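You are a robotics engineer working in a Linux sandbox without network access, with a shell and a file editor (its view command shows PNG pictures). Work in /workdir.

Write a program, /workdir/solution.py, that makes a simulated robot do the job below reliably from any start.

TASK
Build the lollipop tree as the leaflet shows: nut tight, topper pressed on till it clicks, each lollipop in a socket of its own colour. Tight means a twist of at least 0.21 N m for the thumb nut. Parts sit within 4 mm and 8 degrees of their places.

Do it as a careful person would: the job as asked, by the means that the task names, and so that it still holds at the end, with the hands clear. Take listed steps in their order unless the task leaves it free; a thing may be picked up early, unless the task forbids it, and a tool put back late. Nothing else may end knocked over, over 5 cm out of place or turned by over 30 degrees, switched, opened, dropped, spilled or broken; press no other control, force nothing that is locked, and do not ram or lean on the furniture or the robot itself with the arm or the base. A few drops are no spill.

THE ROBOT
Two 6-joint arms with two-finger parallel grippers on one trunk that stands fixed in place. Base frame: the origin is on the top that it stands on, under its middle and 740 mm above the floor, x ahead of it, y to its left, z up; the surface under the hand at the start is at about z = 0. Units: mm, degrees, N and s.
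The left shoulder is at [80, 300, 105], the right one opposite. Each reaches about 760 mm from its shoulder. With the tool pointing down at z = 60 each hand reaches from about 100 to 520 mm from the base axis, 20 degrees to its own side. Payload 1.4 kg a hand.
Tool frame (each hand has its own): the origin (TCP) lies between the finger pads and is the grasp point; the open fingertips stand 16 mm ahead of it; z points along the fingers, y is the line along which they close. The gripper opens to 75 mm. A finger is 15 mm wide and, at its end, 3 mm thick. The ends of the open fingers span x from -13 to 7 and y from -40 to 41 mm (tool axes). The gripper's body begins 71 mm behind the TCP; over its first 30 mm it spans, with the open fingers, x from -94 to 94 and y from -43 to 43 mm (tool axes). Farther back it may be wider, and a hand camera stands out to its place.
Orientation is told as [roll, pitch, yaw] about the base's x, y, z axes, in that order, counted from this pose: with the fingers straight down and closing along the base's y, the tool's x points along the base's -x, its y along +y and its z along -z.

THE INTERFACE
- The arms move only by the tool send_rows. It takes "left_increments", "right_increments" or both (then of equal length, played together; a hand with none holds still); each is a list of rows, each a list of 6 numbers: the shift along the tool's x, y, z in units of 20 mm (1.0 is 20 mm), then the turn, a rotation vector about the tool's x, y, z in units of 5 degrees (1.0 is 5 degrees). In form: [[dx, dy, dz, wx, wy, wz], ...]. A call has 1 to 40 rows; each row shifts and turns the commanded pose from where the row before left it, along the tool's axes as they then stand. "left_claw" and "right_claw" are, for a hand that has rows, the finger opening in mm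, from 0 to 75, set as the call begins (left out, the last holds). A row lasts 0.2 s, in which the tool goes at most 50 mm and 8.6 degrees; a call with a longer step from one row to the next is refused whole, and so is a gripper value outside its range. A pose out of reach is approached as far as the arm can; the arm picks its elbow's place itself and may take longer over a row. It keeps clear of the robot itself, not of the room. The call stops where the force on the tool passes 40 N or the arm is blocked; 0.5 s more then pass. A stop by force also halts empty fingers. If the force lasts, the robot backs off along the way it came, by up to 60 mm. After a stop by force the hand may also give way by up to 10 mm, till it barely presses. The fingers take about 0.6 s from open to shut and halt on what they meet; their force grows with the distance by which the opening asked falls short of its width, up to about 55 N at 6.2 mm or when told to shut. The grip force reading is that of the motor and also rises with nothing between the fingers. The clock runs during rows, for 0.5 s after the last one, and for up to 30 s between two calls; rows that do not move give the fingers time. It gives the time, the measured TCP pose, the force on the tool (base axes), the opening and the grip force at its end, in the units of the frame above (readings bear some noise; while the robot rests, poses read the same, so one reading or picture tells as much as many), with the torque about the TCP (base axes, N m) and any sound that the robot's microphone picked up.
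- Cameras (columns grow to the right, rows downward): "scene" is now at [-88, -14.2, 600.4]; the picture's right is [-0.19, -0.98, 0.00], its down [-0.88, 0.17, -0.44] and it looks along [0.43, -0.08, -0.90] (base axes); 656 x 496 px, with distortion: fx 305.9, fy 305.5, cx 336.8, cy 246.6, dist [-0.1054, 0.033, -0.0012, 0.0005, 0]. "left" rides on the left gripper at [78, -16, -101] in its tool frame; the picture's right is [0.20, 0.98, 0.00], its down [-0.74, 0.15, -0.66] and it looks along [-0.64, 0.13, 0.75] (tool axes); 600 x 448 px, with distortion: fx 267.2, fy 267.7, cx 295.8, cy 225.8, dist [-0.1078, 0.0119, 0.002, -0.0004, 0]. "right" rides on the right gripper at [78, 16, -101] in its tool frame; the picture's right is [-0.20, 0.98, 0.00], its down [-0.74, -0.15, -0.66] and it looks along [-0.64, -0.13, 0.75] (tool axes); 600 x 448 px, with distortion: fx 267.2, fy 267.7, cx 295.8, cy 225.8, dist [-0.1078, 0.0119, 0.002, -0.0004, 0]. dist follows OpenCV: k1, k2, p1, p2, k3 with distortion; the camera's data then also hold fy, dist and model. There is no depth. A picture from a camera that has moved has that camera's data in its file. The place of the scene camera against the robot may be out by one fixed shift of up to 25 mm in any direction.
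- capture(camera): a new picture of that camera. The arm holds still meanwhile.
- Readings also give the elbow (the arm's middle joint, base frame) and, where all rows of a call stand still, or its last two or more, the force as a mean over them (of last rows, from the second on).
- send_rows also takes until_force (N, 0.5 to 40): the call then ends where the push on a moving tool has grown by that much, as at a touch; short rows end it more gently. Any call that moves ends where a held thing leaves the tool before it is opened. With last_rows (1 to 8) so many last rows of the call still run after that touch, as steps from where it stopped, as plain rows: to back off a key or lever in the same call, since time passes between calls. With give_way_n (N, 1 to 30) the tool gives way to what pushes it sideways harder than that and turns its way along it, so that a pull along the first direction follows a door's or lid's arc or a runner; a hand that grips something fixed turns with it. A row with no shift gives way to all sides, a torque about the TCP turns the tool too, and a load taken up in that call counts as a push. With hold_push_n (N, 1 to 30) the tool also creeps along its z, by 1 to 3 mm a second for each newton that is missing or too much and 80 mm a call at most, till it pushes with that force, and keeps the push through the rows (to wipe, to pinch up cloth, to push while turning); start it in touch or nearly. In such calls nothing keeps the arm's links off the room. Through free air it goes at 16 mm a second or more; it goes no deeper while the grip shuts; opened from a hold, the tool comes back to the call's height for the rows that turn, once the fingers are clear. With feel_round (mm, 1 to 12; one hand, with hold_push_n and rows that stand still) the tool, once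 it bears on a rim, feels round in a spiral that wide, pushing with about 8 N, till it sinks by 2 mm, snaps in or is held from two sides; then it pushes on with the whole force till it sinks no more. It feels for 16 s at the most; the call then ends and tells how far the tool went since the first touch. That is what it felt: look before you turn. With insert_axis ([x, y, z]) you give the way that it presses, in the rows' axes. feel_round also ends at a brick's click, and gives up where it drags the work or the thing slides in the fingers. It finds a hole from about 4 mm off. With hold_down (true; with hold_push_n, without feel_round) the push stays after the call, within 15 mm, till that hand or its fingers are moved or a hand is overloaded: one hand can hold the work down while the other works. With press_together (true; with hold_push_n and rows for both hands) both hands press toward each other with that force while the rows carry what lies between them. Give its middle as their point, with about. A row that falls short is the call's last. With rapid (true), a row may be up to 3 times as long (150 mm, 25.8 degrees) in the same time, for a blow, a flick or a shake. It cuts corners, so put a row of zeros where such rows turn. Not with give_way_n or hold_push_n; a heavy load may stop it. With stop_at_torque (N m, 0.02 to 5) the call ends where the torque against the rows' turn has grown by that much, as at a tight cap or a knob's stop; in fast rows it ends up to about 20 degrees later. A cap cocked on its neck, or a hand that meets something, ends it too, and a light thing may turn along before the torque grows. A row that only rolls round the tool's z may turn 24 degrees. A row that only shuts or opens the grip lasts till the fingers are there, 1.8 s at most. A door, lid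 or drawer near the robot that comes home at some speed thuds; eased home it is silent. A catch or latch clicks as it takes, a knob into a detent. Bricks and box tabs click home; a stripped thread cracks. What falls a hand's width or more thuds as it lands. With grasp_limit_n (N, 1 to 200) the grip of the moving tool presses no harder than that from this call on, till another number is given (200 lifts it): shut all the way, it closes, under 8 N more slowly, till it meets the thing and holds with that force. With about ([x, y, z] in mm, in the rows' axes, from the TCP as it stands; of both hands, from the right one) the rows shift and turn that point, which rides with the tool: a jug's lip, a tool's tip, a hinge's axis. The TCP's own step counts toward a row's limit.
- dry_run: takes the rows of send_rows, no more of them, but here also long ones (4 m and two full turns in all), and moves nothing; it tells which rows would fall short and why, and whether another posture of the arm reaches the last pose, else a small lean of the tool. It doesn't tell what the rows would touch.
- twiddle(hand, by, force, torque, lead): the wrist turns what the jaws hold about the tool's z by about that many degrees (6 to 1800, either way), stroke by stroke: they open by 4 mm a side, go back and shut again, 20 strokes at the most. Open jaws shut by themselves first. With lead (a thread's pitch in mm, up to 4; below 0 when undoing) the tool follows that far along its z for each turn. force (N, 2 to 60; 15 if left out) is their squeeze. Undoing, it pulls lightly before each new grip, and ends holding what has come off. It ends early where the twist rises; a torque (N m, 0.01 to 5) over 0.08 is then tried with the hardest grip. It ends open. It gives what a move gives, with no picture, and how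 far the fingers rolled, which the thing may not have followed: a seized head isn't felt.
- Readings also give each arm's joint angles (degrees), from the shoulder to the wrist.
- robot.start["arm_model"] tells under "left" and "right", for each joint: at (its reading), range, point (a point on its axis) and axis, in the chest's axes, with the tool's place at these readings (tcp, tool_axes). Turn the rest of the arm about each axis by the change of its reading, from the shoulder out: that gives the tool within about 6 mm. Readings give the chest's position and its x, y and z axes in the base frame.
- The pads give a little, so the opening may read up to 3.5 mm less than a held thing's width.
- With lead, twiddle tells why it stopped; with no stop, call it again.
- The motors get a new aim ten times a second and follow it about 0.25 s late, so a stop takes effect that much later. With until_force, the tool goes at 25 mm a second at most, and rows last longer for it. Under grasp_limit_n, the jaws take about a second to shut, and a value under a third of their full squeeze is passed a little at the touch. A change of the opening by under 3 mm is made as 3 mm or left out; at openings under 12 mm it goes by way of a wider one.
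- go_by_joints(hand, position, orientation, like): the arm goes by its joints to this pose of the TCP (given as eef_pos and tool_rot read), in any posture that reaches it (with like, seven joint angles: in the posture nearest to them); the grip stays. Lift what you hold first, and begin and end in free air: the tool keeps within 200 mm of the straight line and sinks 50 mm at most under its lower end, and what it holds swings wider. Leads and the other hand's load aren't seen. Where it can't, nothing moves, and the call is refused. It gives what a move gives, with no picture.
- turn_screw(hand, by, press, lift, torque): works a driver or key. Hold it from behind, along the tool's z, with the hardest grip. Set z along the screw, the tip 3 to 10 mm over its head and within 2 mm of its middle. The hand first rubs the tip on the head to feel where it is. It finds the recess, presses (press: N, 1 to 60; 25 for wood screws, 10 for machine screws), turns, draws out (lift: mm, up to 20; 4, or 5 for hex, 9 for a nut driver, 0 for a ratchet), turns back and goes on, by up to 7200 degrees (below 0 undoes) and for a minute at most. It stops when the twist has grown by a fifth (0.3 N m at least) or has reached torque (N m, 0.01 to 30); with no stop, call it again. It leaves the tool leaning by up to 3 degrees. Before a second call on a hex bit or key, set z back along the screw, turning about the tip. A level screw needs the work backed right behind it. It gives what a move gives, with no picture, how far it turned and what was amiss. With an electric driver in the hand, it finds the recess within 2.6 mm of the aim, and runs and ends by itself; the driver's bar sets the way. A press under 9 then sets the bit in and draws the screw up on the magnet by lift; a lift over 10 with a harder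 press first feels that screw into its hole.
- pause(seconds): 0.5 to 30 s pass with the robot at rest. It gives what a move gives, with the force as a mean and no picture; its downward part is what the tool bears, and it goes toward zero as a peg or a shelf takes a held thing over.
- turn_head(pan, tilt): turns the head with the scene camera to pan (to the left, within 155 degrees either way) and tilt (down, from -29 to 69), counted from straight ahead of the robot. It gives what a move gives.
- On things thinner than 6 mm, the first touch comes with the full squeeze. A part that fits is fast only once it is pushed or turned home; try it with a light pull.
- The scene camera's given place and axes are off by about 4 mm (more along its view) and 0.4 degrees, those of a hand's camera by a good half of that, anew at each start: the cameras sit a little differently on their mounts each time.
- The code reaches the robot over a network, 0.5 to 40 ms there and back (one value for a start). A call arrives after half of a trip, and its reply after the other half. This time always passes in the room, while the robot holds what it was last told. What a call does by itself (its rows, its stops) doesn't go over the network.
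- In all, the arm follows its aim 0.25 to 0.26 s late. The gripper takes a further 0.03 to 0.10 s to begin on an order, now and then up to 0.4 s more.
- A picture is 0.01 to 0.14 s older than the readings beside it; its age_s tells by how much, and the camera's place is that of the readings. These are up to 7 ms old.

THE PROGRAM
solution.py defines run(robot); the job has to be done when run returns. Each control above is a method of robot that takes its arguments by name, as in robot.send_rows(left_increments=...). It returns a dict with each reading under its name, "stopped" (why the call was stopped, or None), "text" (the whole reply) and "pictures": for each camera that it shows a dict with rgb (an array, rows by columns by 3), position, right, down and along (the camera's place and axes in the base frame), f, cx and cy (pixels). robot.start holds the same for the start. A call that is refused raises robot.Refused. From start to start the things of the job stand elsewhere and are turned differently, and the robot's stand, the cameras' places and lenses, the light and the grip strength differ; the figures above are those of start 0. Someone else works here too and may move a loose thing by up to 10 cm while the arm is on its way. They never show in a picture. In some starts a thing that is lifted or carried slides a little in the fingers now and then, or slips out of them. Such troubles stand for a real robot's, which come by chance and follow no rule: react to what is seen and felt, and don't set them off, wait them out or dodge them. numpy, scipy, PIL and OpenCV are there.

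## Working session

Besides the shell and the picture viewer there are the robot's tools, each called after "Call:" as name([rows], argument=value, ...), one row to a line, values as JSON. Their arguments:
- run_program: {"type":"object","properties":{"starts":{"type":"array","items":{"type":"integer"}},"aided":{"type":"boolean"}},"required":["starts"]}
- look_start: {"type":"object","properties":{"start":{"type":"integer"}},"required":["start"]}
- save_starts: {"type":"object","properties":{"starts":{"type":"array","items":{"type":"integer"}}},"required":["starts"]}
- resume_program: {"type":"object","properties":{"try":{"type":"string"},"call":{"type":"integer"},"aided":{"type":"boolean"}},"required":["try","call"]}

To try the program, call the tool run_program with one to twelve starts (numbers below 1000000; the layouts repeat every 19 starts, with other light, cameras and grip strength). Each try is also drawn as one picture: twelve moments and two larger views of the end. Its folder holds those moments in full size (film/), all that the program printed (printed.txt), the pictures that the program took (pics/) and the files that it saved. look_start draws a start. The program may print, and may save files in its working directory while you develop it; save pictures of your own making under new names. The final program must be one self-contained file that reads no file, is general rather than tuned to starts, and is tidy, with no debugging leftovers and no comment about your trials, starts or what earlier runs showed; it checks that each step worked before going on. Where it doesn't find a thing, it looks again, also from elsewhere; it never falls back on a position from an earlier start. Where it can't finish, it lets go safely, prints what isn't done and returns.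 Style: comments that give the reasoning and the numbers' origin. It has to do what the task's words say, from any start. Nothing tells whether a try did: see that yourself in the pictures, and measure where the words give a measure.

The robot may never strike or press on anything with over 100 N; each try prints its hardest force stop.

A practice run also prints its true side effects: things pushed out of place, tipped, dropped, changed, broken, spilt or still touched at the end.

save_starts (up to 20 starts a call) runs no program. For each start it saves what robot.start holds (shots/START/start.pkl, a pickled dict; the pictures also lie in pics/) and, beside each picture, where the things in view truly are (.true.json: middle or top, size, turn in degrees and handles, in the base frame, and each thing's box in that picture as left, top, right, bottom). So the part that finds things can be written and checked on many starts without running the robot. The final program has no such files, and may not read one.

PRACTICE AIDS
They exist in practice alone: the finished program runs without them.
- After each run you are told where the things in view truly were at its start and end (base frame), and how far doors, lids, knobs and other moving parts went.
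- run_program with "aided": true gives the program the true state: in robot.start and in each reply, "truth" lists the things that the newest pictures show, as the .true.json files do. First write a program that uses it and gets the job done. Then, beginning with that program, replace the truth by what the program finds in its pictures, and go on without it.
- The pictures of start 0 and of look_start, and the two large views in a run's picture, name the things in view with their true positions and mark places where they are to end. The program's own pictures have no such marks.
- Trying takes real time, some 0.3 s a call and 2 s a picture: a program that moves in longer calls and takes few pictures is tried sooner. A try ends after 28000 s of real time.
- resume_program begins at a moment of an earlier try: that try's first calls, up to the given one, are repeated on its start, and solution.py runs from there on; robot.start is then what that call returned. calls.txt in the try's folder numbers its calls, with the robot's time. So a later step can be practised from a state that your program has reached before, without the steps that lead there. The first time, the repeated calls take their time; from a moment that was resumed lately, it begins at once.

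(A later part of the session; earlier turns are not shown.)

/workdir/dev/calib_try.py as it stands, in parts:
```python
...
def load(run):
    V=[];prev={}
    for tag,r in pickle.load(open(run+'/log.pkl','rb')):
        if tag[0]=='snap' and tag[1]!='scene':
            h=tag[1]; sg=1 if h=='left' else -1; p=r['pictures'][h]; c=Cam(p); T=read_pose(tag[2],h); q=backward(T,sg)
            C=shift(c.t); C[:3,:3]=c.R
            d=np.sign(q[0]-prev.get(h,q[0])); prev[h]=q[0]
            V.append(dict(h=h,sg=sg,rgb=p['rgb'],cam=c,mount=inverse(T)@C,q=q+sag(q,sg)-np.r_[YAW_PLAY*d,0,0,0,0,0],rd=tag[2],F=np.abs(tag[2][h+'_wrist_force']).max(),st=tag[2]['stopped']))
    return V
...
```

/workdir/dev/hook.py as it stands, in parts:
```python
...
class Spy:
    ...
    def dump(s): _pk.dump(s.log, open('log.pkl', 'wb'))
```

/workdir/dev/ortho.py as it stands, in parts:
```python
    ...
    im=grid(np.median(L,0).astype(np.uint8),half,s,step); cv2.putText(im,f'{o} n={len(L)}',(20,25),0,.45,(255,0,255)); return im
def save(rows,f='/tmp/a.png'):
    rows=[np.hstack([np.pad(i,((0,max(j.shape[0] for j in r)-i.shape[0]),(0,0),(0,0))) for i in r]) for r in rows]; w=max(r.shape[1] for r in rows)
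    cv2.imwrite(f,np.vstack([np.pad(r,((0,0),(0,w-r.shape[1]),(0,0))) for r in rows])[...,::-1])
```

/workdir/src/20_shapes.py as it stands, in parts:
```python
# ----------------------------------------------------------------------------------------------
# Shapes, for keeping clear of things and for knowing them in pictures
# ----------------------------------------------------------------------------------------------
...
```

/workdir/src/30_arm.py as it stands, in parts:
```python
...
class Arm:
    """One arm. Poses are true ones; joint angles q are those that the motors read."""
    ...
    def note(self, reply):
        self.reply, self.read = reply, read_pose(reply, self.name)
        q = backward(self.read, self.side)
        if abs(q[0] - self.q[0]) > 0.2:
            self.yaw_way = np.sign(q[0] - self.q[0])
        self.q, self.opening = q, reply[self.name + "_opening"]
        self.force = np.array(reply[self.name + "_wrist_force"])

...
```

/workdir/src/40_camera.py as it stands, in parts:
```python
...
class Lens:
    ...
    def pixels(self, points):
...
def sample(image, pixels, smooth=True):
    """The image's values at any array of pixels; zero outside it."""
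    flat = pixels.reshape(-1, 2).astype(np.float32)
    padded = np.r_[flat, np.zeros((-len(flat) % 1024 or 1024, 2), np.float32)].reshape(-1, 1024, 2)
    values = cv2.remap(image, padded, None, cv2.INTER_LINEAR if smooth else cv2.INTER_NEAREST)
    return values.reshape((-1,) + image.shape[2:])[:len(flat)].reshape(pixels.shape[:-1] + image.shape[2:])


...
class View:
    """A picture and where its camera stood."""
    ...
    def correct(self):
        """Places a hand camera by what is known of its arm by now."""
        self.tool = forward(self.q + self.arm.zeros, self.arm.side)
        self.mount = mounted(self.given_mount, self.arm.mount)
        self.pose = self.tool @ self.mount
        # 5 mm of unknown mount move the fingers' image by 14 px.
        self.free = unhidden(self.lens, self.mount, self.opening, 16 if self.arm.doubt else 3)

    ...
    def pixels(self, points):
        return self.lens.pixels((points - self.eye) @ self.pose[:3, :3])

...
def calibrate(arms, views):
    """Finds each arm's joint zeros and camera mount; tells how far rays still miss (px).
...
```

Call:
run_program(starts=[0,1,2,3,4,5,6,7,8,9,10,11], aided=true)

```text
start 0: the program ran to its end; ended at 106 s after 60 calls; force stops 0; side effects: none; picture: runs/006_start0/film.png
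truly, at the start (base frame, mm): short sleeve middle [485.0, 202.0, 11.0], turned -13.0 degrees; long sleeve middle [312.0, 422.0, 23.0], turned -7.0 degrees; large tier middle [325.0, 115.0, 15.0], turned -89.0 degrees; small tier middle [324.0, -253.0, 15.0], turned 13.0 degrees; red lollipop middle [141.0, -32.0, 9.0], turned 76.0 degrees; yellow lollipop middle [273.0, -493.0, 9.0], turned 78.0 degrees; red lollipop middle [259.0, -555.0, 9.0], turned 91.0 degrees; yellow lollipop middle [348.0, 326.0, 51.0], turned 108.0 degrees; red lollipop middle [180.0, -387.0, 9.0], turned 151.0 degrees; yellow lollipop middle [453.0, -32.0, 9.0], turned -5.0 degrees; red lollipop middle [167.0, 216.0, 9.0], turned -56.0 degrees; yellow lollipop middle [495.0, 290.0, 9.0], turned 19.0 degrees; green lollipop middle [130.0, -134.0, 9.0], turned -158.0 degrees; purple lollipop middle [82.0, 62.0, 9.0], turned 15.0 degrees; orange lollipop middle [112.0, -498.0, 9.0], turned -120.0 degrees; green lollipop middle [424.0, 395.0, 9.0], turned -146.0 degrees
truly, at the end (base frame, mm): short sleeve middle [485.0, 202.0, 11.0], turned -13.0 degrees; long sleeve middle [312.0, 422.0, 23.0], turned -7.0 degrees; large tier middle [325.0, 115.0, 15.0], turned -89.0 degrees; small tier middle [324.0, -253.0, 15.0], turned 13.0 degrees; red lollipop middle [141.0, -32.0, 9.0], turned 76.0 degrees; yellow lollipop middle [273.0, -493.0, 9.0], turned 78.0 degrees; red lollipop middle [259.0, -555.0, 9.0], turned 91.0 degrees; yellow lollipop middle [348.0, 326.0, 51.0], turned 108.0 degrees; red lollipop middle [180.0, -387.0, 9.0], turned 151.0 degrees; yellow lollipop middle [453.0, -32.0, 9.0], turned -5.0 degrees; red lollipop middle [167.0, 216.0, 9.0], turned -56.0 degrees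; yellow lollipop middle [495.0, 290.0, 9.0], turned 19.0 degrees; green lollipop middle [130.0, -134.0, 9.0], turned -158.0 degrees; purple lollipop middle [82.0, 62.0, 9.0], turned 15.0 degrees; orange lollipop middle [112.0, -498.0, 9.0], turned -120.0 degrees; green lollipop middle [424.0, 395.0, 9.0], turned -146.0 degrees
base [333.9 -71.4  10. ]
left 143 cover [0.  1.9 4.7] 20.83996891975403
right 316 cover [0.  1.7 4.4] 87.69182586669922
t 105.8 146.94127917289734
0.37423609524472573 [(array([-0. , -0.3,  0.3,  0.5, -1.7, -0.1]), array([ 0.8, -1.4, -0.2,  0.2, -0. ,  0.1])), (array([ 1. ,  0.4, -1.1,  0.8,  1.7,  1.8]), array([-4.4, -1.7,  1.7,  0.3,  0.1,  0.2]))] 261.89625120162964
True /workdir/runs/006_start0

start 1: the program ran to its end; ended at 105 s after 60 calls; force stops 0; side effects: none; picture: runs/006_start1/film.png
truly, at the start (base frame, mm): short sleeve middle [444.0, -15.0, 11.0], turned 132.0 degrees; long sleeve middle [458.0, 39.0, 23.0], turned 174.0 degrees; large tier middle [302.0, 40.0, 15.0], turned -90.0 degrees; small tier middle [279.0, -363.0, 15.0], turned -2.0 degrees; red lollipop middle [222.0, 326.0, 9.0], turned 124.0 degrees; yellow lollipop middle [107.0, -451.0, 9.0], turned 173.0 degrees; red lollipop middle [450.0, -247.0, 9.0], turned -73.0 degrees; yellow lollipop middle [150.0, 66.0, 9.0], turned 105.0 degrees; red lollipop middle [451.0, -640.0, 9.0], turned -72.0 degrees; yellow lollipop middle [394.0, -340.0, 9.0], turned 62.0 degrees; red lollipop middle [319.0, 321.0, 9.0], turned 34.0 degrees; yellow lollipop middle [135.0, 175.0, 9.0], turned -46.0 degrees; green lollipop middle [296.0, -662.0, 9.0], turned -81.0 degrees; purple lollipop middle [453.0, 279.0, 9.0], turned 6.0 degrees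; orange lollipop middle [144.0, -558.0, 9.0], turned 52.0 degrees; green lollipop middle [475.0, 141.0, 9.0], turned -67.0 degrees
truly, at the end (base frame, mm): short sleeve middle [444.0, -15.0, 11.0], turned 132.0 degrees; long sleeve middle [458.0, 39.0, 23.0], turned 174.0 degrees; large tier middle [302.0, 40.0, 15.0], turned -90.0 degrees; small tier middle [279.0, -363.0, 15.0], turned -2.0 degrees; red lollipop middle [222.0, 326.0, 9.0], turned 124.0 degrees; red lollipop middle [450.0, -247.0, 9.0], turned -73.0 degrees; yellow lollipop middle [150.0, 66.0, 9.0], turned 105.0 degrees; red lollipop middle [451.0, -640.0, 9.0], turned -72.0 degrees; yellow lollipop middle [394.0, -340.0, 9.0], turned 62.0 degrees; red lollipop middle [319.0, 321.0, 9.0], turned 34.0 degrees; yellow lollipop middle [135.0, 175.0, 9.0], turned -46.0 degrees; green lollipop middle [296.0, -662.0, 9.0], turned -81.0 degrees; purple lollipop middle [453.0, 279.0, 9.0], turned 6.0 degrees; orange lollipop middle [144.0, -558.0, 9.0], turned 52.0 degrees; green lollipop middle [475.0, 141.0, 9.0], turned -67.0 degrees; purple lollipop middle [523.0, -528.0, 9.0], turned 89.0 degrees
base [ 319.1 -166.7   10. ]
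left 100 cover [0.  2.4 5. ] 19.99583625793457
right 302 cover [0.7 1.7 3.9] 87.20783615112305
t 105.3 145.43623805046082
0.250834626768198 [(array([ 1.8,  0.2,  0. ,  1.8,  1.8, -0.2]), array([-1.2,  0.7, -1.9, -0. ,  0.3,  0.2])), (array([ 1.4,  0.2, -0.6, -0.2,  0.8, -2.2]), array([ 1. ,  1.1, -4.4, -0.2,  0.2,  0.1]))] 268.0011975765228
True /workdir/runs/006_start1

start 2: the program ran to its end; ended at 109 s after 62 calls; force stops 0; side effects: none; picture: runs/006_start2/film.png
truly, at the start (base frame, mm): short sleeve middle [425.0, 16.0, 11.0], turned 164.0 degrees; long sleeve middle [223.0, 279.0, 23.0], turned -40.0 degrees; large tier middle [348.0, 337.0, 15.0], turned -89.0 degrees; small tier middle [157.0, 93.0, 15.0], turned 105.0 degrees; red lollipop middle [264.0, 606.0, 9.0], turned -57.0 degrees; yellow lollipop middle [298.0, -390.0, 9.0], turned 141.0 degrees; red lollipop middle [532.0, -162.0, 9.0], turned 33.0 degrees; yellow lollipop middle [549.0, 505.0, 9.0], turned -5.0 degrees; red lollipop middle [274.0, -299.0, 9.0], turned 94.0 degrees; yellow lollipop middle [279.0, -121.0, 9.0], turned 89.0 degrees; red lollipop middle [187.0, 353.0, 8.0], turned 159.0 degrees; yellow lollipop middle [136.0, 416.0, 9.0], turned -153.0 degrees; green lollipop middle [280.0, -41.0, 9.0], turned -38.0 degrees; purple lollipop middle [555.0, 448.0, 9.0], turned -77.0 degrees; orange lollipop middle [410.0, -129.0, 9.0], turned 41.0 degrees; green lollipop middle [501.0, 599.0, 9.0], turned -114.0 degrees
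truly, at the end (base frame, mm): short sleeve middle [425.0, 16.0, 11.0], turned 164.0 degrees; long sleeve middle [223.0, 279.0, 23.0], turned -40.0 degrees; large tier middle [348.0, 337.0, 15.0], turned -89.0 degrees; small tier middle [157.0, 93.0, 15.0], turned 105.0 degrees; red lollipop middle [264.0, 606.0, 9.0], turned -57.0 degrees; yellow lollipop middle [298.0, -390.0, 9.0], turned 141.0 degrees; red lollipop middle [532.0, -162.0, 9.0], turned 33.0 degrees; yellow lollipop middle [549.0, 505.0, 9.0], turned -5.0 degrees; red lollipop middle [274.0, -299.0, 9.0], turned 94.0 degrees; yellow lollipop middle [279.0, -121.0, 9.0], turned 89.0 degrees; red lollipop middle [187.0, 353.0, 8.0], turned 159.0 degrees; yellow lollipop middle [136.0, 416.0, 9.0], turned -153.0 degrees; green lollipop middle [280.0, -41.0, 9.0], turned -38.0 degrees; purple lollipop middle [555.0, 448.0, 9.0], turned -77.0 degrees; orange lollipop middle [410.0, -129.0, 9.0], turned 41.0 degrees; green lollipop middle [501.0, 599.0, 9.0], turned -114.0 degrees
base [302.7 124.6  10. ]
left 204 cover [1.  1.9 3.8] 21.467378854751587
right 342 cover [1.3 2.5 5.2] 96.28458666801453
t 109.0 156.86787295341492
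0.4205424317541794 [(array([ 0.4, -0.6,  1.6,  0. ,  0.6, -0.9]), array([ 1.1, -1.4, -5.1, -0.1,  0. ,  0.1])), (array([ 0.1,  0.8, -0.9,  1.5,  0.1,  1.2]), array([-0.8,  1.3, -2.2, -0.3, -0. , -0. ]))] 283.9981563091278
True /workdir/runs/006_start2

start 3: the program ran to its end; ended at 98 s after 60 calls; force stops 0; side effects: none; picture: runs/006_start3/film.png
truly, at the start (base frame, mm): short sleeve middle [441.0, 7.0, 11.0], turned 8.0 degrees; long sleeve middle [417.0, 288.0, 23.0], turned -114.0 degrees; large tier middle [292.0, 247.0, 15.0], turned -87.0 degrees; small tier middle [357.0, -130.0, 15.0], turned -166.0 degrees; red lollipop middle [482.0, 401.0, 9.0], turned -67.0 degrees; yellow lollipop middle [162.0, -224.0, 9.0], turned -96.0 degrees; red lollipop middle [215.0, -324.0, 8.0], turned -9.0 degrees; yellow lollipop middle [91.0, 151.0, 9.0], turned 30.0 degrees; red lollipop middle [135.0, -73.0, 9.0], turned -138.0 degrees; yellow lollipop middle [296.0, -261.0, 8.0], turned -101.0 degrees; red lollipop middle [407.0, 520.0, 9.0], turned -78.0 degrees; yellow lollipop middle [448.0, 170.0, 9.0], turned 91.0 degrees; green lollipop middle [236.0, -233.0, 8.0], turned 96.0 degrees; orange lollipop middle [491.0, -271.0, 9.0], turned 71.0 degrees; green lollipop middle [477.0, 258.0, 9.0], turned -12.0 degrees; purple lollipop middle [457.0, -427.0, 9.0], turned 151.0 degrees
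truly, at the end (base frame, mm): short sleeve middle [441.0, 7.0, 11.0], turned 8.0 degrees; long sleeve middle [417.0, 288.0, 23.0], turned -114.0 degrees; large tier middle [292.0, 247.0, 15.0], turned -87.0 degrees; small tier middle [357.0, -130.0, 15.0], turned -166.0 degrees; red lollipop middle [482.0, 401.0, 9.0], turned -67.0 degrees; yellow lollipop middle [162.0, -224.0, 9.0], turned -96.0 degrees; red lollipop middle [215.0, -324.0, 8.0], turned -9.0 degrees; yellow lollipop middle [91.0, 151.0, 9.0], turned 30.0 degrees; red lollipop middle [135.0, -73.0, 9.0], turned -138.0 degrees; yellow lollipop middle [296.0, -261.0, 8.0], turned -101.0 degrees; red lollipop middle [407.0, 520.0, 9.0], turned -78.0 degrees; yellow lollipop middle [448.0, 170.0, 9.0], turned 91.0 degrees; green lollipop middle [236.0, -233.0, 8.0], turned 96.0 degrees; purple lollipop middle [228.0, 443.0, 8.0], turned 134.0 degrees; orange lollipop middle [491.0, -271.0, 9.0], turned 71.0 degrees; green lollipop middle [477.0, 258.0, 9.0], turned -12.0 degrees
base [328.9  30.9  10. ]
left 169 cover [0.7 1.8 4.6] 17.492069721221924
right 335 cover [1.8 2.6 4.7] 84.76067304611206
t 97.9 150.5013072490692
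0.378037315718255 [(array([-1.4,  0.5, -0.3, -1.9,  1.1, -4.2]), array([ 0.6,  1.4, -0.1, -0.1, -0.1, -0.2])), (array([-2.2,  0.8, -0.2,  3.4,  0.5,  2.5]), array([-0.3,  1.2, -4.3,  0.3,  0. ,  0.1]))] 191.13630199432373
True /workdir/runs/006_start3

start 4: the program ran to its end; ended at 101 s after 61 calls; force stops 0; side effects: none; picture: runs/006_start4/film.png
truly, at the start (base frame, mm): short sleeve middle [194.0, -10.0, 11.0], turned -178.0 degrees; long sleeve middle [559.0, 236.0, 23.0], turned 157.0 degrees; large tier middle [312.0, 3.0, 15.0], turned 93.0 degrees; small tier middle [271.0, -388.0, 15.0], turned -88.0 degrees; red lollipop middle [412.0, 136.0, 9.0], turned -61.0 degrees; yellow lollipop middle [313.0, -633.0, 9.0], turned -106.0 degrees; red lollipop middle [449.0, -419.0, 9.0], turned 87.0 degrees; yellow lollipop middle [319.0, 346.0, 9.0], turned -70.0 degrees; red lollipop middle [465.0, -307.0, 9.0], turned -15.0 degrees; yellow lollipop middle [101.0, -511.0, 9.0], turned -89.0 degrees; red lollipop middle [497.0, 196.0, 9.0], turned -11.0 degrees; yellow lollipop middle [438.0, 280.0, 9.0], turned -174.0 degrees; green lollipop middle [350.0, -301.0, 9.0], turned 95.0 degrees; purple lollipop middle [541.0, 104.0, 9.0], turned -85.0 degrees; orange lollipop middle [368.0, -398.0, 9.0], turned -175.0 degrees; green lollipop middle [53.0, 132.0, 9.0], turned 56.0 degrees
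truly, at the end (base frame, mm): short sleeve middle [194.0, -10.0, 11.0], turned -178.0 degrees; long sleeve middle [559.0, 236.0, 23.0], turned 157.0 degrees; large tier middle [312.0, 3.0, 15.0], turned 93.0 degrees; small tier middle [271.0, -388.0, 15.0], turned -88.0 degrees; red lollipop middle [412.0, 136.0, 9.0], turned -61.0 degrees; yellow lollipop middle [313.0, -633.0, 9.0], turned -106.0 degrees; red lollipop middle [449.0, -419.0, 9.0], turned 87.0 degrees; yellow lollipop middle [319.0, 346.0, 9.0], turned -70.0 degrees; red lollipop middle [465.0, -307.0, 9.0], turned -15.0 degrees; yellow lollipop middle [101.0, -511.0, 9.0], turned -89.0 degrees; red lollipop middle [497.0, 196.0, 9.0], turned -11.0 degrees; yellow lollipop middle [438.0, 280.0, 9.0], turned -174.0 degrees; green lollipop middle [350.0, -301.0, 9.0], turned 95.0 degrees; purple lollipop middle [541.0, 104.0, 9.0], turned -85.0 degrees; orange lollipop middle [368.0, -398.0, 9.0], turned -175.0 degrees; green lollipop middle [53.0, 132.0, 9.0], turned 56.0 degrees
base [ 307.6 -174.2   10. ]
left 91 cover [0.  2.5 5.1] 18.84671950340271
right 290 cover [0.7 1.8 3.9] 86.52096748352051
t 101.1 156.99469637870789
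0.24213526317961603 [(array([-0.3,  0.3,  0.1, -0.5,  2.1,  0.8]), array([-2.8,  2.4,  1. , -0.2,  0.1,  0.1])), (array([-0.6,  0.9, -1. ,  2. ,  1.8, -2.3]), array([-1.7,  0.6,  0.4, -0.1,  0.2,  0.1]))] 267.6298942565918
True /workdir/runs/006_start4

start 5: the program ran to its end; ended at 105 s after 61 calls; force stops 0; side effects: none; picture: runs/006_start5/film.png
truly, at the start (base frame, mm): short sleeve middle [153.0, -207.0, 11.0], turned -40.0 degrees; long sleeve middle [585.0, 162.0, 23.0], turned -142.0 degrees; large tier middle [294.0, 34.0, 15.0], turned 179.0 degrees; small tier middle [210.0, -355.0, 15.0], turned 35.0 degrees; red lollipop middle [150.0, -99.0, 9.0], turned 117.0 degrees; yellow lollipop middle [446.0, -284.0, 9.0], turned -22.0 degrees; red lollipop middle [499.0, -509.0, 9.0], turned -158.0 degrees; yellow lollipop middle [169.0, 198.0, 9.0], turned -149.0 degrees; red lollipop middle [383.0, -679.0, 9.0], turned -38.0 degrees; yellow lollipop middle [331.0, -587.0, 8.0], turned -57.0 degrees; red lollipop middle [416.0, -4.0, 9.0], turned 1.0 degrees; yellow lollipop middle [489.0, 93.0, 9.0], turned -104.0 degrees; green lollipop middle [360.0, -397.0, 9.0], turned -163.0 degrees; purple lollipop middle [506.0, 250.0, 9.0], turned 41.0 degrees; orange lollipop middle [189.0, -558.0, 9.0], turned -39.0 degrees; green lollipop middle [309.0, 285.0, 9.0], turned 96.0 degrees
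truly, at the end (base frame, mm): short sleeve middle [153.0, -207.0, 11.0], turned -40.0 degrees; long sleeve middle [585.0, 162.0, 23.0], turned -142.0 degrees; large tier middle [294.0, 34.0, 15.0], turned 179.0 degrees; small tier middle [210.0, -355.0, 15.0], turned 35.0 degrees; red lollipop middle [150.0, -99.0, 9.0], turned 117.0 degrees; yellow lollipop middle [446.0, -284.0, 9.0], turned -22.0 degrees; red lollipop middle [499.0, -509.0, 9.0], turned -158.0 degrees; yellow lollipop middle [169.0, 198.0, 9.0], turned -149.0 degrees; red lollipop middle [383.0, -679.0, 9.0], turned -38.0 degrees; yellow lollipop middle [331.0, -587.0, 8.0], turned -57.0 degrees; red lollipop middle [416.0, -4.0, 9.0], turned 1.0 degrees; yellow lollipop middle [489.0, 93.0, 9.0], turned -104.0 degrees; green lollipop middle [360.0, -397.0, 9.0], turned -163.0 degrees; purple lollipop middle [506.0, 250.0, 9.0], turned 41.0 degrees; orange lollipop middle [189.0, -558.0, 9.0], turned -39.0 degrees; green lollipop middle [309.0, 285.0, 9.0], turned 96.0 degrees
base [ 328.8 -170.6   10. ]
left 98 cover [0.  2.3 5.8] 21.205498695373535
right 308 cover [0.9 2.  3.9] 87.53953886032104
t 104.7 147.136084318161
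0.2328694111383946 [(array([ 1. ,  0.2,  0.2,  0.7,  1. , -4. ]), array([ 3.4,  0.5, -4.9, -0.1,  0. , -0.1])), (array([-0. ,  0.3, -0.4,  0.3, -1.2, -0.5]), array([ 0.6, -0.5,  0.4, -0.2, -0. , -0. ]))] 266.43769216537476
True /workdir/runs/006_start5

start 6: the program ran to its end; ended at 129 s after 62 calls; force stops 0; side effects: none; picture: runs/006_start6/film.png
truly, at the start (base frame, mm): short sleeve middle [560.0, 486.0, 11.0], turned -179.0 degrees; long sleeve middle [460.0, 394.0, 23.0], turned 104.0 degrees; large tier middle [285.0, 433.0, 15.0], turned -86.0 degrees; small tier middle [264.0, 41.0, 15.0], turned -70.0 degrees; red lollipop middle [96.0, 565.0, 9.0], turned -22.0 degrees; yellow lollipop middle [497.0, 86.0, 8.0], turned -27.0 degrees; red lollipop middle [115.0, -62.0, 9.0], turned -164.0 degrees; yellow lollipop middle [442.0, 464.0, 9.0], turned 133.0 degrees; red lollipop middle [475.0, -81.0, 9.0], turned -108.0 degrees; yellow lollipop middle [539.0, -158.0, 9.0], turned 93.0 degrees; red lollipop middle [512.0, 489.0, 9.0], turned 14.0 degrees; yellow lollipop middle [299.0, 623.0, 23.0], turned -47.0 degrees; green lollipop middle [435.0, 165.0, 9.0], turned -178.0 degrees; purple lollipop middle [443.0, 675.0, 8.0], turned 42.0 degrees; orange lollipop middle [254.0, -272.0, 9.0], turned 28.0 degrees; green lollipop middle [445.0, 293.0, 9.0], turned 116.0 degrees
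truly, at the end (base frame, mm): short sleeve middle [560.0, 486.0, 11.0], turned -179.0 degrees; long sleeve middle [460.0, 394.0, 23.0], turned 104.0 degrees; large tier middle [285.0, 433.0, 15.0], turned -86.0 degrees; small tier middle [264.0, 41.0, 15.0], turned -70.0 degrees; yellow lollipop middle [497.0, 86.0, 8.0], turned -27.0 degrees; red lollipop middle [115.0, -62.0, 9.0], turned -164.0 degrees; yellow lollipop middle [442.0, 464.0, 9.0], turned 133.0 degrees; red lollipop middle [475.0, -81.0, 9.0], turned -108.0 degrees; yellow lollipop middle [539.0, -158.0, 9.0], turned 93.0 degrees; red lollipop middle [512.0, 489.0, 9.0], turned 14.0 degrees; yellow lollipop middle [299.0, 623.0, 23.0], turned -47.0 degrees; green lollipop middle [435.0, 165.0, 9.0], turned -178.0 degrees; purple lollipop middle [443.0, 675.0, 8.0], turned 42.0 degrees; orange lollipop middle [254.0, -272.0, 9.0], turned 28.0 degrees; green lollipop middle [445.0, 293.0, 9.0], turned 116.0 degrees; purple lollipop middle [405.0, 27.0, 8.0], turned -164.0 degrees
base [315.1 250.1  10. ]
left 249 cover [0.  1.5 3.5] 21.668142557144165
right 354 cover [1.6 3.2 5.6] 115.46447896957397
t 128.7 164.09884071350098
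0.5086416338819765 [(array([-0.7,  0.6, -0.9,  2.7, -1.1,  0.2]), array([-0.3, -0.1, -2.6, -0. , -0.3, -0.2])), (array([-0.1, -0.2,  0.7,  1.8,  0.4, -1.8]), array([ 1.3, -0.2,  5. , -0.3,  0.1,  0. ]))] 266.45986890792847
True /workdir/runs/006_start6

start 7: the program ran to its end; ended at 109 s after 61 calls; force stops 0; side effects: none; picture: runs/006_start7/film.png
truly, at the start (base frame, mm): short sleeve middle [469.0, 509.0, 11.0], turned 121.0 degrees; long sleeve middle [417.0, 323.0, 23.0], turned 100.0 degrees; large tier middle [220.0, 332.0, 15.0], turned 174.0 degrees; small tier middle [285.0, -24.0, 15.0], turned -10.0 degrees; red lollipop middle [543.0, 431.0, 9.0], turned -169.0 degrees; yellow lollipop middle [126.0, -136.0, 9.0], turned 93.0 degrees; red lollipop middle [448.0, -323.0, 9.0], turned 131.0 degrees; yellow lollipop middle [473.0, 379.0, 9.0], turned 0.0 degrees; red lollipop middle [547.0, -178.0, 9.0], turned 133.0 degrees; yellow lollipop middle [148.0, -15.0, 9.0], turned 60.0 degrees; red lollipop middle [423.0, 249.0, 9.0], turned 121.0 degrees; yellow lollipop middle [305.0, 614.0, 9.0], turned 144.0 degrees; green lollipop middle [435.0, -21.0, 9.0], turned 116.0 degrees; purple lollipop middle [175.0, 548.0, 9.0], turned 156.0 degrees; orange lollipop middle [208.0, -346.0, 9.0], turned -26.0 degrees; green lollipop middle [345.0, 238.0, 9.0], turned 44.0 degrees
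truly, at the end (base frame, mm): short sleeve middle [469.0, 509.0, 11.0], turned 121.0 degrees; long sleeve middle [417.0, 323.0, 23.0], turned 100.0 degrees; large tier middle [220.0, 332.0, 15.0], turned 174.0 degrees; small tier middle [285.0, -24.0, 15.0], turned -10.0 degrees; red lollipop middle [543.0, 431.0, 9.0], turned -169.0 degrees; yellow lollipop middle [126.0, -136.0, 9.0], turned 93.0 degrees; red lollipop middle [448.0, -323.0, 9.0], turned 131.0 degrees; yellow lollipop middle [473.0, 379.0, 9.0], turned 0.0 degrees; red lollipop middle [547.0, -178.0, 9.0], turned 133.0 degrees; yellow lollipop middle [148.0, -15.0, 9.0], turned 60.0 degrees; red lollipop middle [423.0, 249.0, 9.0], turned 121.0 degrees; yellow lollipop middle [305.0, 614.0, 9.0], turned 144.0 degrees; green lollipop middle [435.0, -21.0, 9.0], turned 116.0 degrees; purple lollipop middle [175.0, 548.0, 9.0], turned 156.0 degrees; orange lollipop middle [208.0, -346.0, 9.0], turned -26.0 degrees; green lollipop middle [345.0, 238.0, 9.0], turned 44.0 degrees
base [319.2 133.1  10. ]
left 215 cover [0.  1.8 4. ] 21.87410044670105
right 345 cover [0.6 2.4 4.9] 95.7969446182251
t 109.1 156.98730158805847
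0.4285822890905079 [(array([-0.8,  0.5,  0. , -0.8, -2.3, -3.3]), array([ 2.5,  3.6,  0.3, -0.2,  0.2, -0. ])), (array([ 0.7,  0.5, -0.3,  0.3,  2.4,  1.7]), array([-2. ,  0.4, -0.7, -0. ,  0.1,  0. ]))] 264.48888897895813
True /workdir/runs/006_start7

start 8: the program ran to its end; ended at 96 s after 60 calls; force stops 0; side effects: none; picture: runs/006_start8/film.png
truly, at the start (base frame, mm): short sleeve middle [385.0, -169.0, 11.0], turned -16.0 degrees; long sleeve middle [425.0, 320.0, 23.0], turned -93.0 degrees; large tier middle [289.0, 232.0, 15.0], turned -88.0 degrees; small tier middle [295.0, -155.0, 15.0], turned -89.0 degrees; red lollipop middle [269.0, 514.0, 9.0], turned 70.0 degrees; yellow lollipop middle [476.0, -385.0, 9.0], turned 40.0 degrees; red lollipop middle [234.0, -440.0, 9.0], turned 85.0 degrees; yellow lollipop middle [619.0, 362.0, 9.0], turned -3.0 degrees; red lollipop middle [345.0, -360.0, 8.0], turned -102.0 degrees; yellow lollipop middle [432.0, 6.0, 9.0], turned 63.0 degrees; red lollipop middle [517.0, 320.0, 9.0], turned 167.0 degrees; yellow lollipop middle [393.0, 518.0, 9.0], turned 5.0 degrees; green lollipop middle [113.0, -59.0, 9.0], turned -109.0 degrees; purple lollipop middle [438.0, 237.0, 9.0], turned 85.0 degrees; orange lollipop middle [477.0, -165.0, 9.0], turned 4.0 degrees; green lollipop middle [435.0, 156.0, 9.0], turned 56.0 degrees
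truly, at the end (base frame, mm): short sleeve middle [385.0, -169.0, 11.0], turned -16.0 degrees; long sleeve middle [425.0, 320.0, 23.0], turned -93.0 degrees; large tier middle [289.0, 232.0, 15.0], turned -88.0 degrees; small tier middle [295.0, -155.0, 15.0], turned -89.0 degrees; red lollipop middle [269.0, 514.0, 9.0], turned 70.0 degrees; yellow lollipop middle [476.0, -385.0, 9.0], turned 40.0 degrees; red lollipop middle [234.0, -440.0, 9.0], turned 85.0 degrees; yellow lollipop middle [619.0, 362.0, 9.0], turned -3.0 degrees; red lollipop middle [345.0, -360.0, 8.0], turned -102.0 degrees; yellow lollipop middle [432.0, 6.0, 9.0], turned 63.0 degrees; red lollipop middle [517.0, 320.0, 9.0], turned 167.0 degrees; yellow lollipop middle [393.0, 518.0, 9.0], turned 5.0 degrees; green lollipop middle [113.0, -59.0, 9.0], turned -109.0 degrees; purple lollipop middle [438.0, 237.0, 9.0], turned 85.0 degrees; orange lollipop middle [477.0, -165.0, 9.0], turned 4.0 degrees; green lollipop middle [435.0, 156.0, 9.0], turned 56.0 degrees
base [345.3  29.6  10. ]
left 172 cover [0.  1.8 4.6] 20.11526846885681
right 333 cover [1.8 2.6 4.6] 86.91180419921875
t 96.2 147.1244010925293
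0.3313440043343411 [(array([2.1, 0.7, 0.3, 2.9, 0.2, 3.4]), array([-4.1, -1.8,  2. , -0. , -0.1,  0.1])), (array([ 2.3,  0.3, -0.2, -1.7,  0.3,  0.2]), array([ 2.1,  1.6, -3.4, -0.1, -0.2, -0.2]))] 279.29360008239746
True /workdir/runs/006_start8

start 9: the program ran to its end; ended at 107 s after 61 calls; force stops 0; side effects: none; picture: runs/006_start9/film.png
truly, at the start (base frame, mm): short sleeve middle [417.0, 474.0, 11.0], turned -165.0 degrees; long sleeve middle [471.0, 99.0, 23.0], turned 82.0 degrees; large tier middle [228.0, 321.0, 15.0], turned -78.0 degrees; small tier middle [161.0, -80.0, 15.0], turned 9.0 degrees; red lollipop middle [520.0, 418.0, 9.0], turned -110.0 degrees; yellow lollipop middle [492.0, -128.0, 9.0], turned -70.0 degrees; red lollipop middle [467.0, -12.0, 9.0], turned 21.0 degrees; yellow lollipop middle [419.0, 603.0, 9.0], turned -53.0 degrees; red lollipop middle [348.0, -336.0, 9.0], turned 47.0 degrees; yellow lollipop middle [225.0, -270.0, 9.0], turned 64.0 degrees; red lollipop middle [131.0, 534.0, 9.0], turned 169.0 degrees; yellow lollipop middle [266.0, 626.0, 8.0], turned -75.0 degrees; green lollipop middle [303.0, -7.0, 9.0], turned 82.0 degrees; purple lollipop middle [400.0, 274.0, 9.0], turned 155.0 degrees; orange lollipop middle [271.0, -147.0, 9.0], turned 76.0 degrees; green lollipop middle [430.0, 325.0, 9.0], turned -122.0 degrees
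truly, at the end (base frame, mm): short sleeve middle [417.0, 474.0, 11.0], turned -165.0 degrees; long sleeve middle [471.0, 99.0, 23.0], turned 82.0 degrees; large tier middle [228.0, 321.0, 15.0], turned -78.0 degrees; small tier middle [161.0, -80.0, 15.0], turned 9.0 degrees; red lollipop middle [520.0, 418.0, 9.0], turned -110.0 degrees; yellow lollipop middle [492.0, -128.0, 9.0], turned -70.0 degrees; red lollipop middle [467.0, -12.0, 9.0], turned 21.0 degrees; yellow lollipop middle [419.0, 603.0, 9.0], turned -53.0 degrees; red lollipop middle [348.0, -336.0, 9.0], turned 47.0 degrees; yellow lollipop middle [225.0, -270.0, 9.0], turned 64.0 degrees; red lollipop middle [131.0, 534.0, 9.0], turned 169.0 degrees; yellow lollipop middle [266.0, 626.0, 8.0], turned -75.0 degrees; green lollipop middle [303.0, -7.0, 9.0], turned 82.0 degrees; purple lollipop middle [400.0, 274.0, 9.0], turned 155.0 degrees; orange lollipop middle [271.0, -147.0, 9.0], turned 76.0 degrees; green lollipop middle [430.0, 325.0, 9.0], turned -122.0 degrees
base [318.9 117.5  10. ]
left 208 cover [0.8 1.9 3.9] 21.52136492729187
right 338 cover [1.4 2.4 5. ] 94.35900807380676
t 107.3 158.8437819480896
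0.3812012468235215 [(array([-0.7,  0.3,  0.5, -2.3, -1.4,  0.8]), array([ 1.2,  1. ,  1.2, -0.2,  0. , -0. ])), (array([-0.7,  0.2,  0.5, -1.3, -0.9,  0.6]), array([ 0.3,  0.6, -2.5, -0.1,  0.2,  0.1]))] 256.33273577690125
True /workdir/runs/006_start9

start 10: the program ran to its end; ended at 105 s after 60 calls; force stops 0; side effects: none; picture: runs/006_start10/film.png
truly, at the start (base frame, mm): short sleeve middle [460.0, 441.0, 11.0], turned 121.0 degrees; long sleeve middle [575.0, 394.0, 23.0], turned 111.0 degrees; large tier middle [327.0, 355.0, 15.0], turned -91.0 degrees; small tier middle [341.0, -86.0, 15.0], turned 173.0 degrees; red lollipop middle [531.0, 480.0, 9.0], turned -168.0 degrees; yellow lollipop middle [312.0, -344.0, 9.0], turned 70.0 degrees; red lollipop middle [442.0, -14.0, 9.0], turned 178.0 degrees; yellow lollipop middle [187.0, 283.0, 9.0], turned -177.0 degrees; red lollipop middle [460.0, 100.0, 9.0], turned -110.0 degrees; yellow lollipop middle [114.0, -92.0, 9.0], turned 36.0 degrees; red lollipop middle [488.0, 574.0, 9.0], turned 136.0 degrees; yellow lollipop middle [311.0, 632.0, 9.0], turned -112.0 degrees; green lollipop middle [306.0, -273.0, 23.0], turned 151.0 degrees; purple lollipop middle [165.0, 570.0, 9.0], turned -58.0 degrees; orange lollipop middle [466.0, -253.0, 8.0], turned 125.0 degrees; green lollipop middle [466.0, 253.0, 9.0], turned 22.0 degrees
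truly, at the end (base frame, mm): short sleeve middle [460.0, 441.0, 11.0], turned 121.0 degrees; long sleeve middle [575.0, 394.0, 23.0], turned 111.0 degrees; large tier middle [327.0, 355.0, 15.0], turned -91.0 degrees; small tier middle [341.0, -86.0, 15.0], turned 173.0 degrees; red lollipop middle [531.0, 480.0, 9.0], turned -168.0 degrees; yellow lollipop middle [312.0, -344.0, 9.0], turned 70.0 degrees; red lollipop middle [442.0, -14.0, 9.0], turned 178.0 degrees; yellow lollipop middle [187.0, 283.0, 9.0], turned -177.0 degrees; red lollipop middle [460.0, 100.0, 9.0], turned -110.0 degrees; yellow lollipop middle [114.0, -92.0, 9.0], turned 36.0 degrees; red lollipop middle [488.0, 574.0, 9.0], turned 136.0 degrees; yellow lollipop middle [311.0, 632.0, 9.0], turned -112.0 degrees; green lollipop middle [306.0, -273.0, 23.0], turned 151.0 degrees; purple lollipop middle [165.0, 570.0, 9.0], turned -58.0 degrees; orange lollipop middle [466.0, -253.0, 8.0], turned 125.0 degrees; green lollipop middle [466.0, 253.0, 9.0], turned 22.0 degrees
base [323.1 139.4  10. ]
left 215 cover [1.  2.  3.9] 18.068826913833618
right 342 cover [1.  2.6 4.8] 92.30999779701233
t 104.8 155.90375304222107
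0.3603706880270855 [(array([-0.4,  0.5,  0.8, -0.3, -0. , -2.5]), array([ 0.1,  0.7, -0.4,  0.2,  0.2,  0.1])), (array([-0.9,  0.7,  0.4,  1.6, -0.6, -1. ]), array([-0.5,  1.3,  0.9, -0.2,  0.3,  0.1]))] 243.41201329231262
True /workdir/runs/006_start10

start 11: the program ran to its end; ended at 116 s after 61 calls; force stops 0; side effects: none; picture: runs/006_start11/film.png
truly, at the start (base frame, mm): short sleeve middle [390.0, -58.0, 11.0], turned 7.0 degrees; long sleeve middle [481.0, -52.0, 23.0], turned 132.0 degrees; large tier middle [258.0, 0.0, 15.0], turned 1.0 degrees; small tier middle [297.0, -347.0, 15.0], turned -87.0 degrees; red lollipop middle [514.0, 291.0, 9.0], turned 0.0 degrees; yellow lollipop middle [297.0, -656.0, 9.0], turned -85.0 degrees; red lollipop middle [345.0, -439.0, 9.0], turned 95.0 degrees; yellow lollipop middle [453.0, 68.0, 9.0], turned -86.0 degrees; red lollipop middle [492.0, -260.0, 13.0], turned -51.0 degrees; red lollipop middle [412.0, 148.0, 9.0], turned 24.0 degrees; yellow lollipop middle [220.0, 129.0, 9.0], turned -40.0 degrees; green lollipop middle [170.0, -153.0, 9.0], turned 179.0 degrees; purple lollipop middle [175.0, 200.0, 23.0], turned 129.0 degrees; orange lollipop middle [486.0, -612.0, 9.0], turned -147.0 degrees; green lollipop middle [602.0, 106.0, 9.0], turned -90.0 degrees; purple lollipop middle [166.0, -510.0, 9.0], turned -143.0 degrees
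truly, at the end (base frame, mm): short sleeve middle [390.0, -58.0, 11.0], turned 7.0 degrees; long sleeve middle [481.0, -52.0, 23.0], turned 132.0 degrees; large tier middle [258.0, 0.0, 15.0], turned 1.0 degrees; small tier middle [297.0, -347.0, 15.0], turned -87.0 degrees; red lollipop middle [514.0, 291.0, 9.0], turned 0.0 degrees; yellow lollipop middle [297.0, -656.0, 9.0], turned -85.0 degrees; red lollipop middle [345.0, -439.0, 9.0], turned 95.0 degrees; yellow lollipop middle [453.0, 68.0, 9.0], turned -86.0 degrees; red lollipop middle [492.0, -260.0, 13.0], turned -51.0 degrees; red lollipop middle [412.0, 148.0, 9.0], turned 24.0 degrees; yellow lollipop middle [220.0, 129.0, 9.0], turned -40.0 degrees; green lollipop middle [170.0, -153.0, 9.0], turned 179.0 degrees; purple lollipop middle [175.0, 200.0, 23.0], turned 129.0 degrees; orange lollipop middle [486.0, -612.0, 9.0], turned -147.0 degrees; green lollipop middle [602.0, 106.0, 9.0], turned -90.0 degrees; purple lollipop middle [166.0, -510.0, 9.0], turned -143.0 degrees
base [ 324.8 -175.6   10. ]
left 93 cover [0.  2.5 5.9] 18.81761908531189
right 302 cover [0.8 1.8 4. ] 88.37581372261047
t 116.1 171.56901693344116
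0.3215290829151093 [(array([ 0.8,  0.5,  0.3,  2.1, -0.7, -1. ]), array([-2.5,  1.5,  4.1, -0.3, -0.1, -0.2])), (array([ 1.4,  0.2, -0. ,  0.4,  2.3,  5.9]), array([-0.9, -0.2, -0.1,  0.2,  0.1,  0.2]))] 293.0823564529419
True /workdir/runs/006_start11
```

```bash
cd /workdir; cat > dev/lib.py <<'E'
import glob,pickle,time,sys,os
for _f in sorted(glob.glob('/workdir/src/*.py')): exec(compile(open(_f).read(),_f,'exec'))
np.set_printoptions(linewidth=200,suppress=True,precision=2)
def readlog(run):
    run=run if '/' in run else '/workdir/runs/'+run
    L=pickle.load(open(run+'/log.pkl','rb')); files=sorted(glob.glob(run+'/pics/*.png'),key=lambda f:int(os.path.basename(f).split('_')[0]))
    for c in L[0][2]['pictures']: L[0][2]['pictures'][c]['file']=f'{run}/pics/000_{c}.png'
    files=[f for f in files if not os.path.basename(f).startswith('000')]
    for n,kw,r in L[1:]:
        for c in (r.get('pictures') or {}):
            f=files.pop(0); assert f.endswith(c+'.png'),(f,c); r['pictures'][c]['file']=f
    return L
def pic(p): return dict(p,rgb=cv2.imread(p['file'])[...,::-1].copy())
class _R: pass
def survey(run,cal=True):
    L=readlog(run); R=_R(); R.start=L[0][2]; arms=[Arm(R,n) for n in('left','right')]; V=[];S=[];truth={}
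    for n,kw,r in L[1:]:
        if n=='capture':
            c=kw['camera']
            if c=='scene': S.append(View(pic(r['pictures'][c])))
            else: V.append(View(pic(r['pictures'][c]),arms[c=='right']))
        else:
            for a in arms: a.note(r)
        for t in r.get('truth') or []: truth[(t['name'],)+tuple(t.get('middle',[]))]=t
    if cal:
        f=f'/tmp/cal2_{run}.pkl'
        if not os.path.exists(f): calibrate(arms,V); pickle.dump([(a.zeros,a.mount) for a in arms],open(f,'wb'))
        for a,(z,m) in zip(arms,pickle.load(open(f,'rb'))): a.zeros,a.mount,a.doubt=z,m,0
        for v in V: v.correct()
    return arms,V,S,list(truth.values())
def save(rows,f='/tmp/a.png'):
    rows=[np.hstack([np.pad(i,((0,max(j.shape[0] for j in r)-i.shape[0]),(0,0),(0,0))) for i in r]) for r in rows if len(r)]; w=max(r.shape[1] for r in rows)
    cv2.imwrite(f,np.vstack([np.pad(r,((0,0),(0,w-r.shape[1]),(0,0))) for r in rows])[...,::-1])
def tile(L,n,f='/tmp/a.png'): save([L[i:i+n] for i in range(0,len(L),n)],f)
def ortho(V,z,x0,x1,y0,y1,s,fn=None):
    xs=np.arange(x1,x0,-1/s); ys=np.arange(y1,y0,-1/s)
    P=np.stack(np.broadcast_arrays(xs[:,None],ys[None,:],float(z)),-1); L=[]
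    for v in V:
        uv=v.pixels(P); im=sample(fn(v) if fn else v.rgb,uv).astype(np.float32); im[sample(v.free,uv,False)==0]=np.nan; L.append(im)
    import warnings; warnings.simplefilter('ignore')
    return np.nan_to_num(np.nanmedian(L,0))
def label(im,t,p=(4,14)): im=np.ascontiguousarray(im); cv2.putText(im,str(t),p,0,.45,(0,255,255)); return im
E
python - <<'E'
exec(open('/workdir/dev/lib.py').read())
import cProfile
for k in range(12):
    t=time.time(); arms,V,S,T=survey(f'006_start{k}'); print(k,len(V),len(T),round(time.time()-t,1))
print(T[0],T[5])
L=[]
for k in (0,1,6,11):
    arms,V,S,T=survey(f'006_start{k}'); L+=[s.rgb for s in S]
save([L[0:3],L[3:6],L[6:9]])
E
```

```text
0 26 9 22.0
1 26 10 32.7
2 26 10 24.8
3 26 9 21.2
4 26 10 22.7
5 26 9 22.8
6 26 10 25.4
7 26 9 25.5
8 26 9 26.5
9 26 9 22.4
10 26 9 20.4
11 26 10 23.3
{'name': 'short sleeve', 'centre': [390.0, -58.0, 11.0], 'size': [29.0, 28.0, 22.0], 'yaw': 7.0, 'tilt': 0, 'foot_top_z': [0.0, 22.0]} {'name': 'yellow lollipop', 'centre': [220.0, 129.0, 9.0], 'size': [27.0, 27.0, 90.0], 'yaw': -40.0, 'tilt': 81, 'foot_top_z': [-12.0, 29.0]}
```

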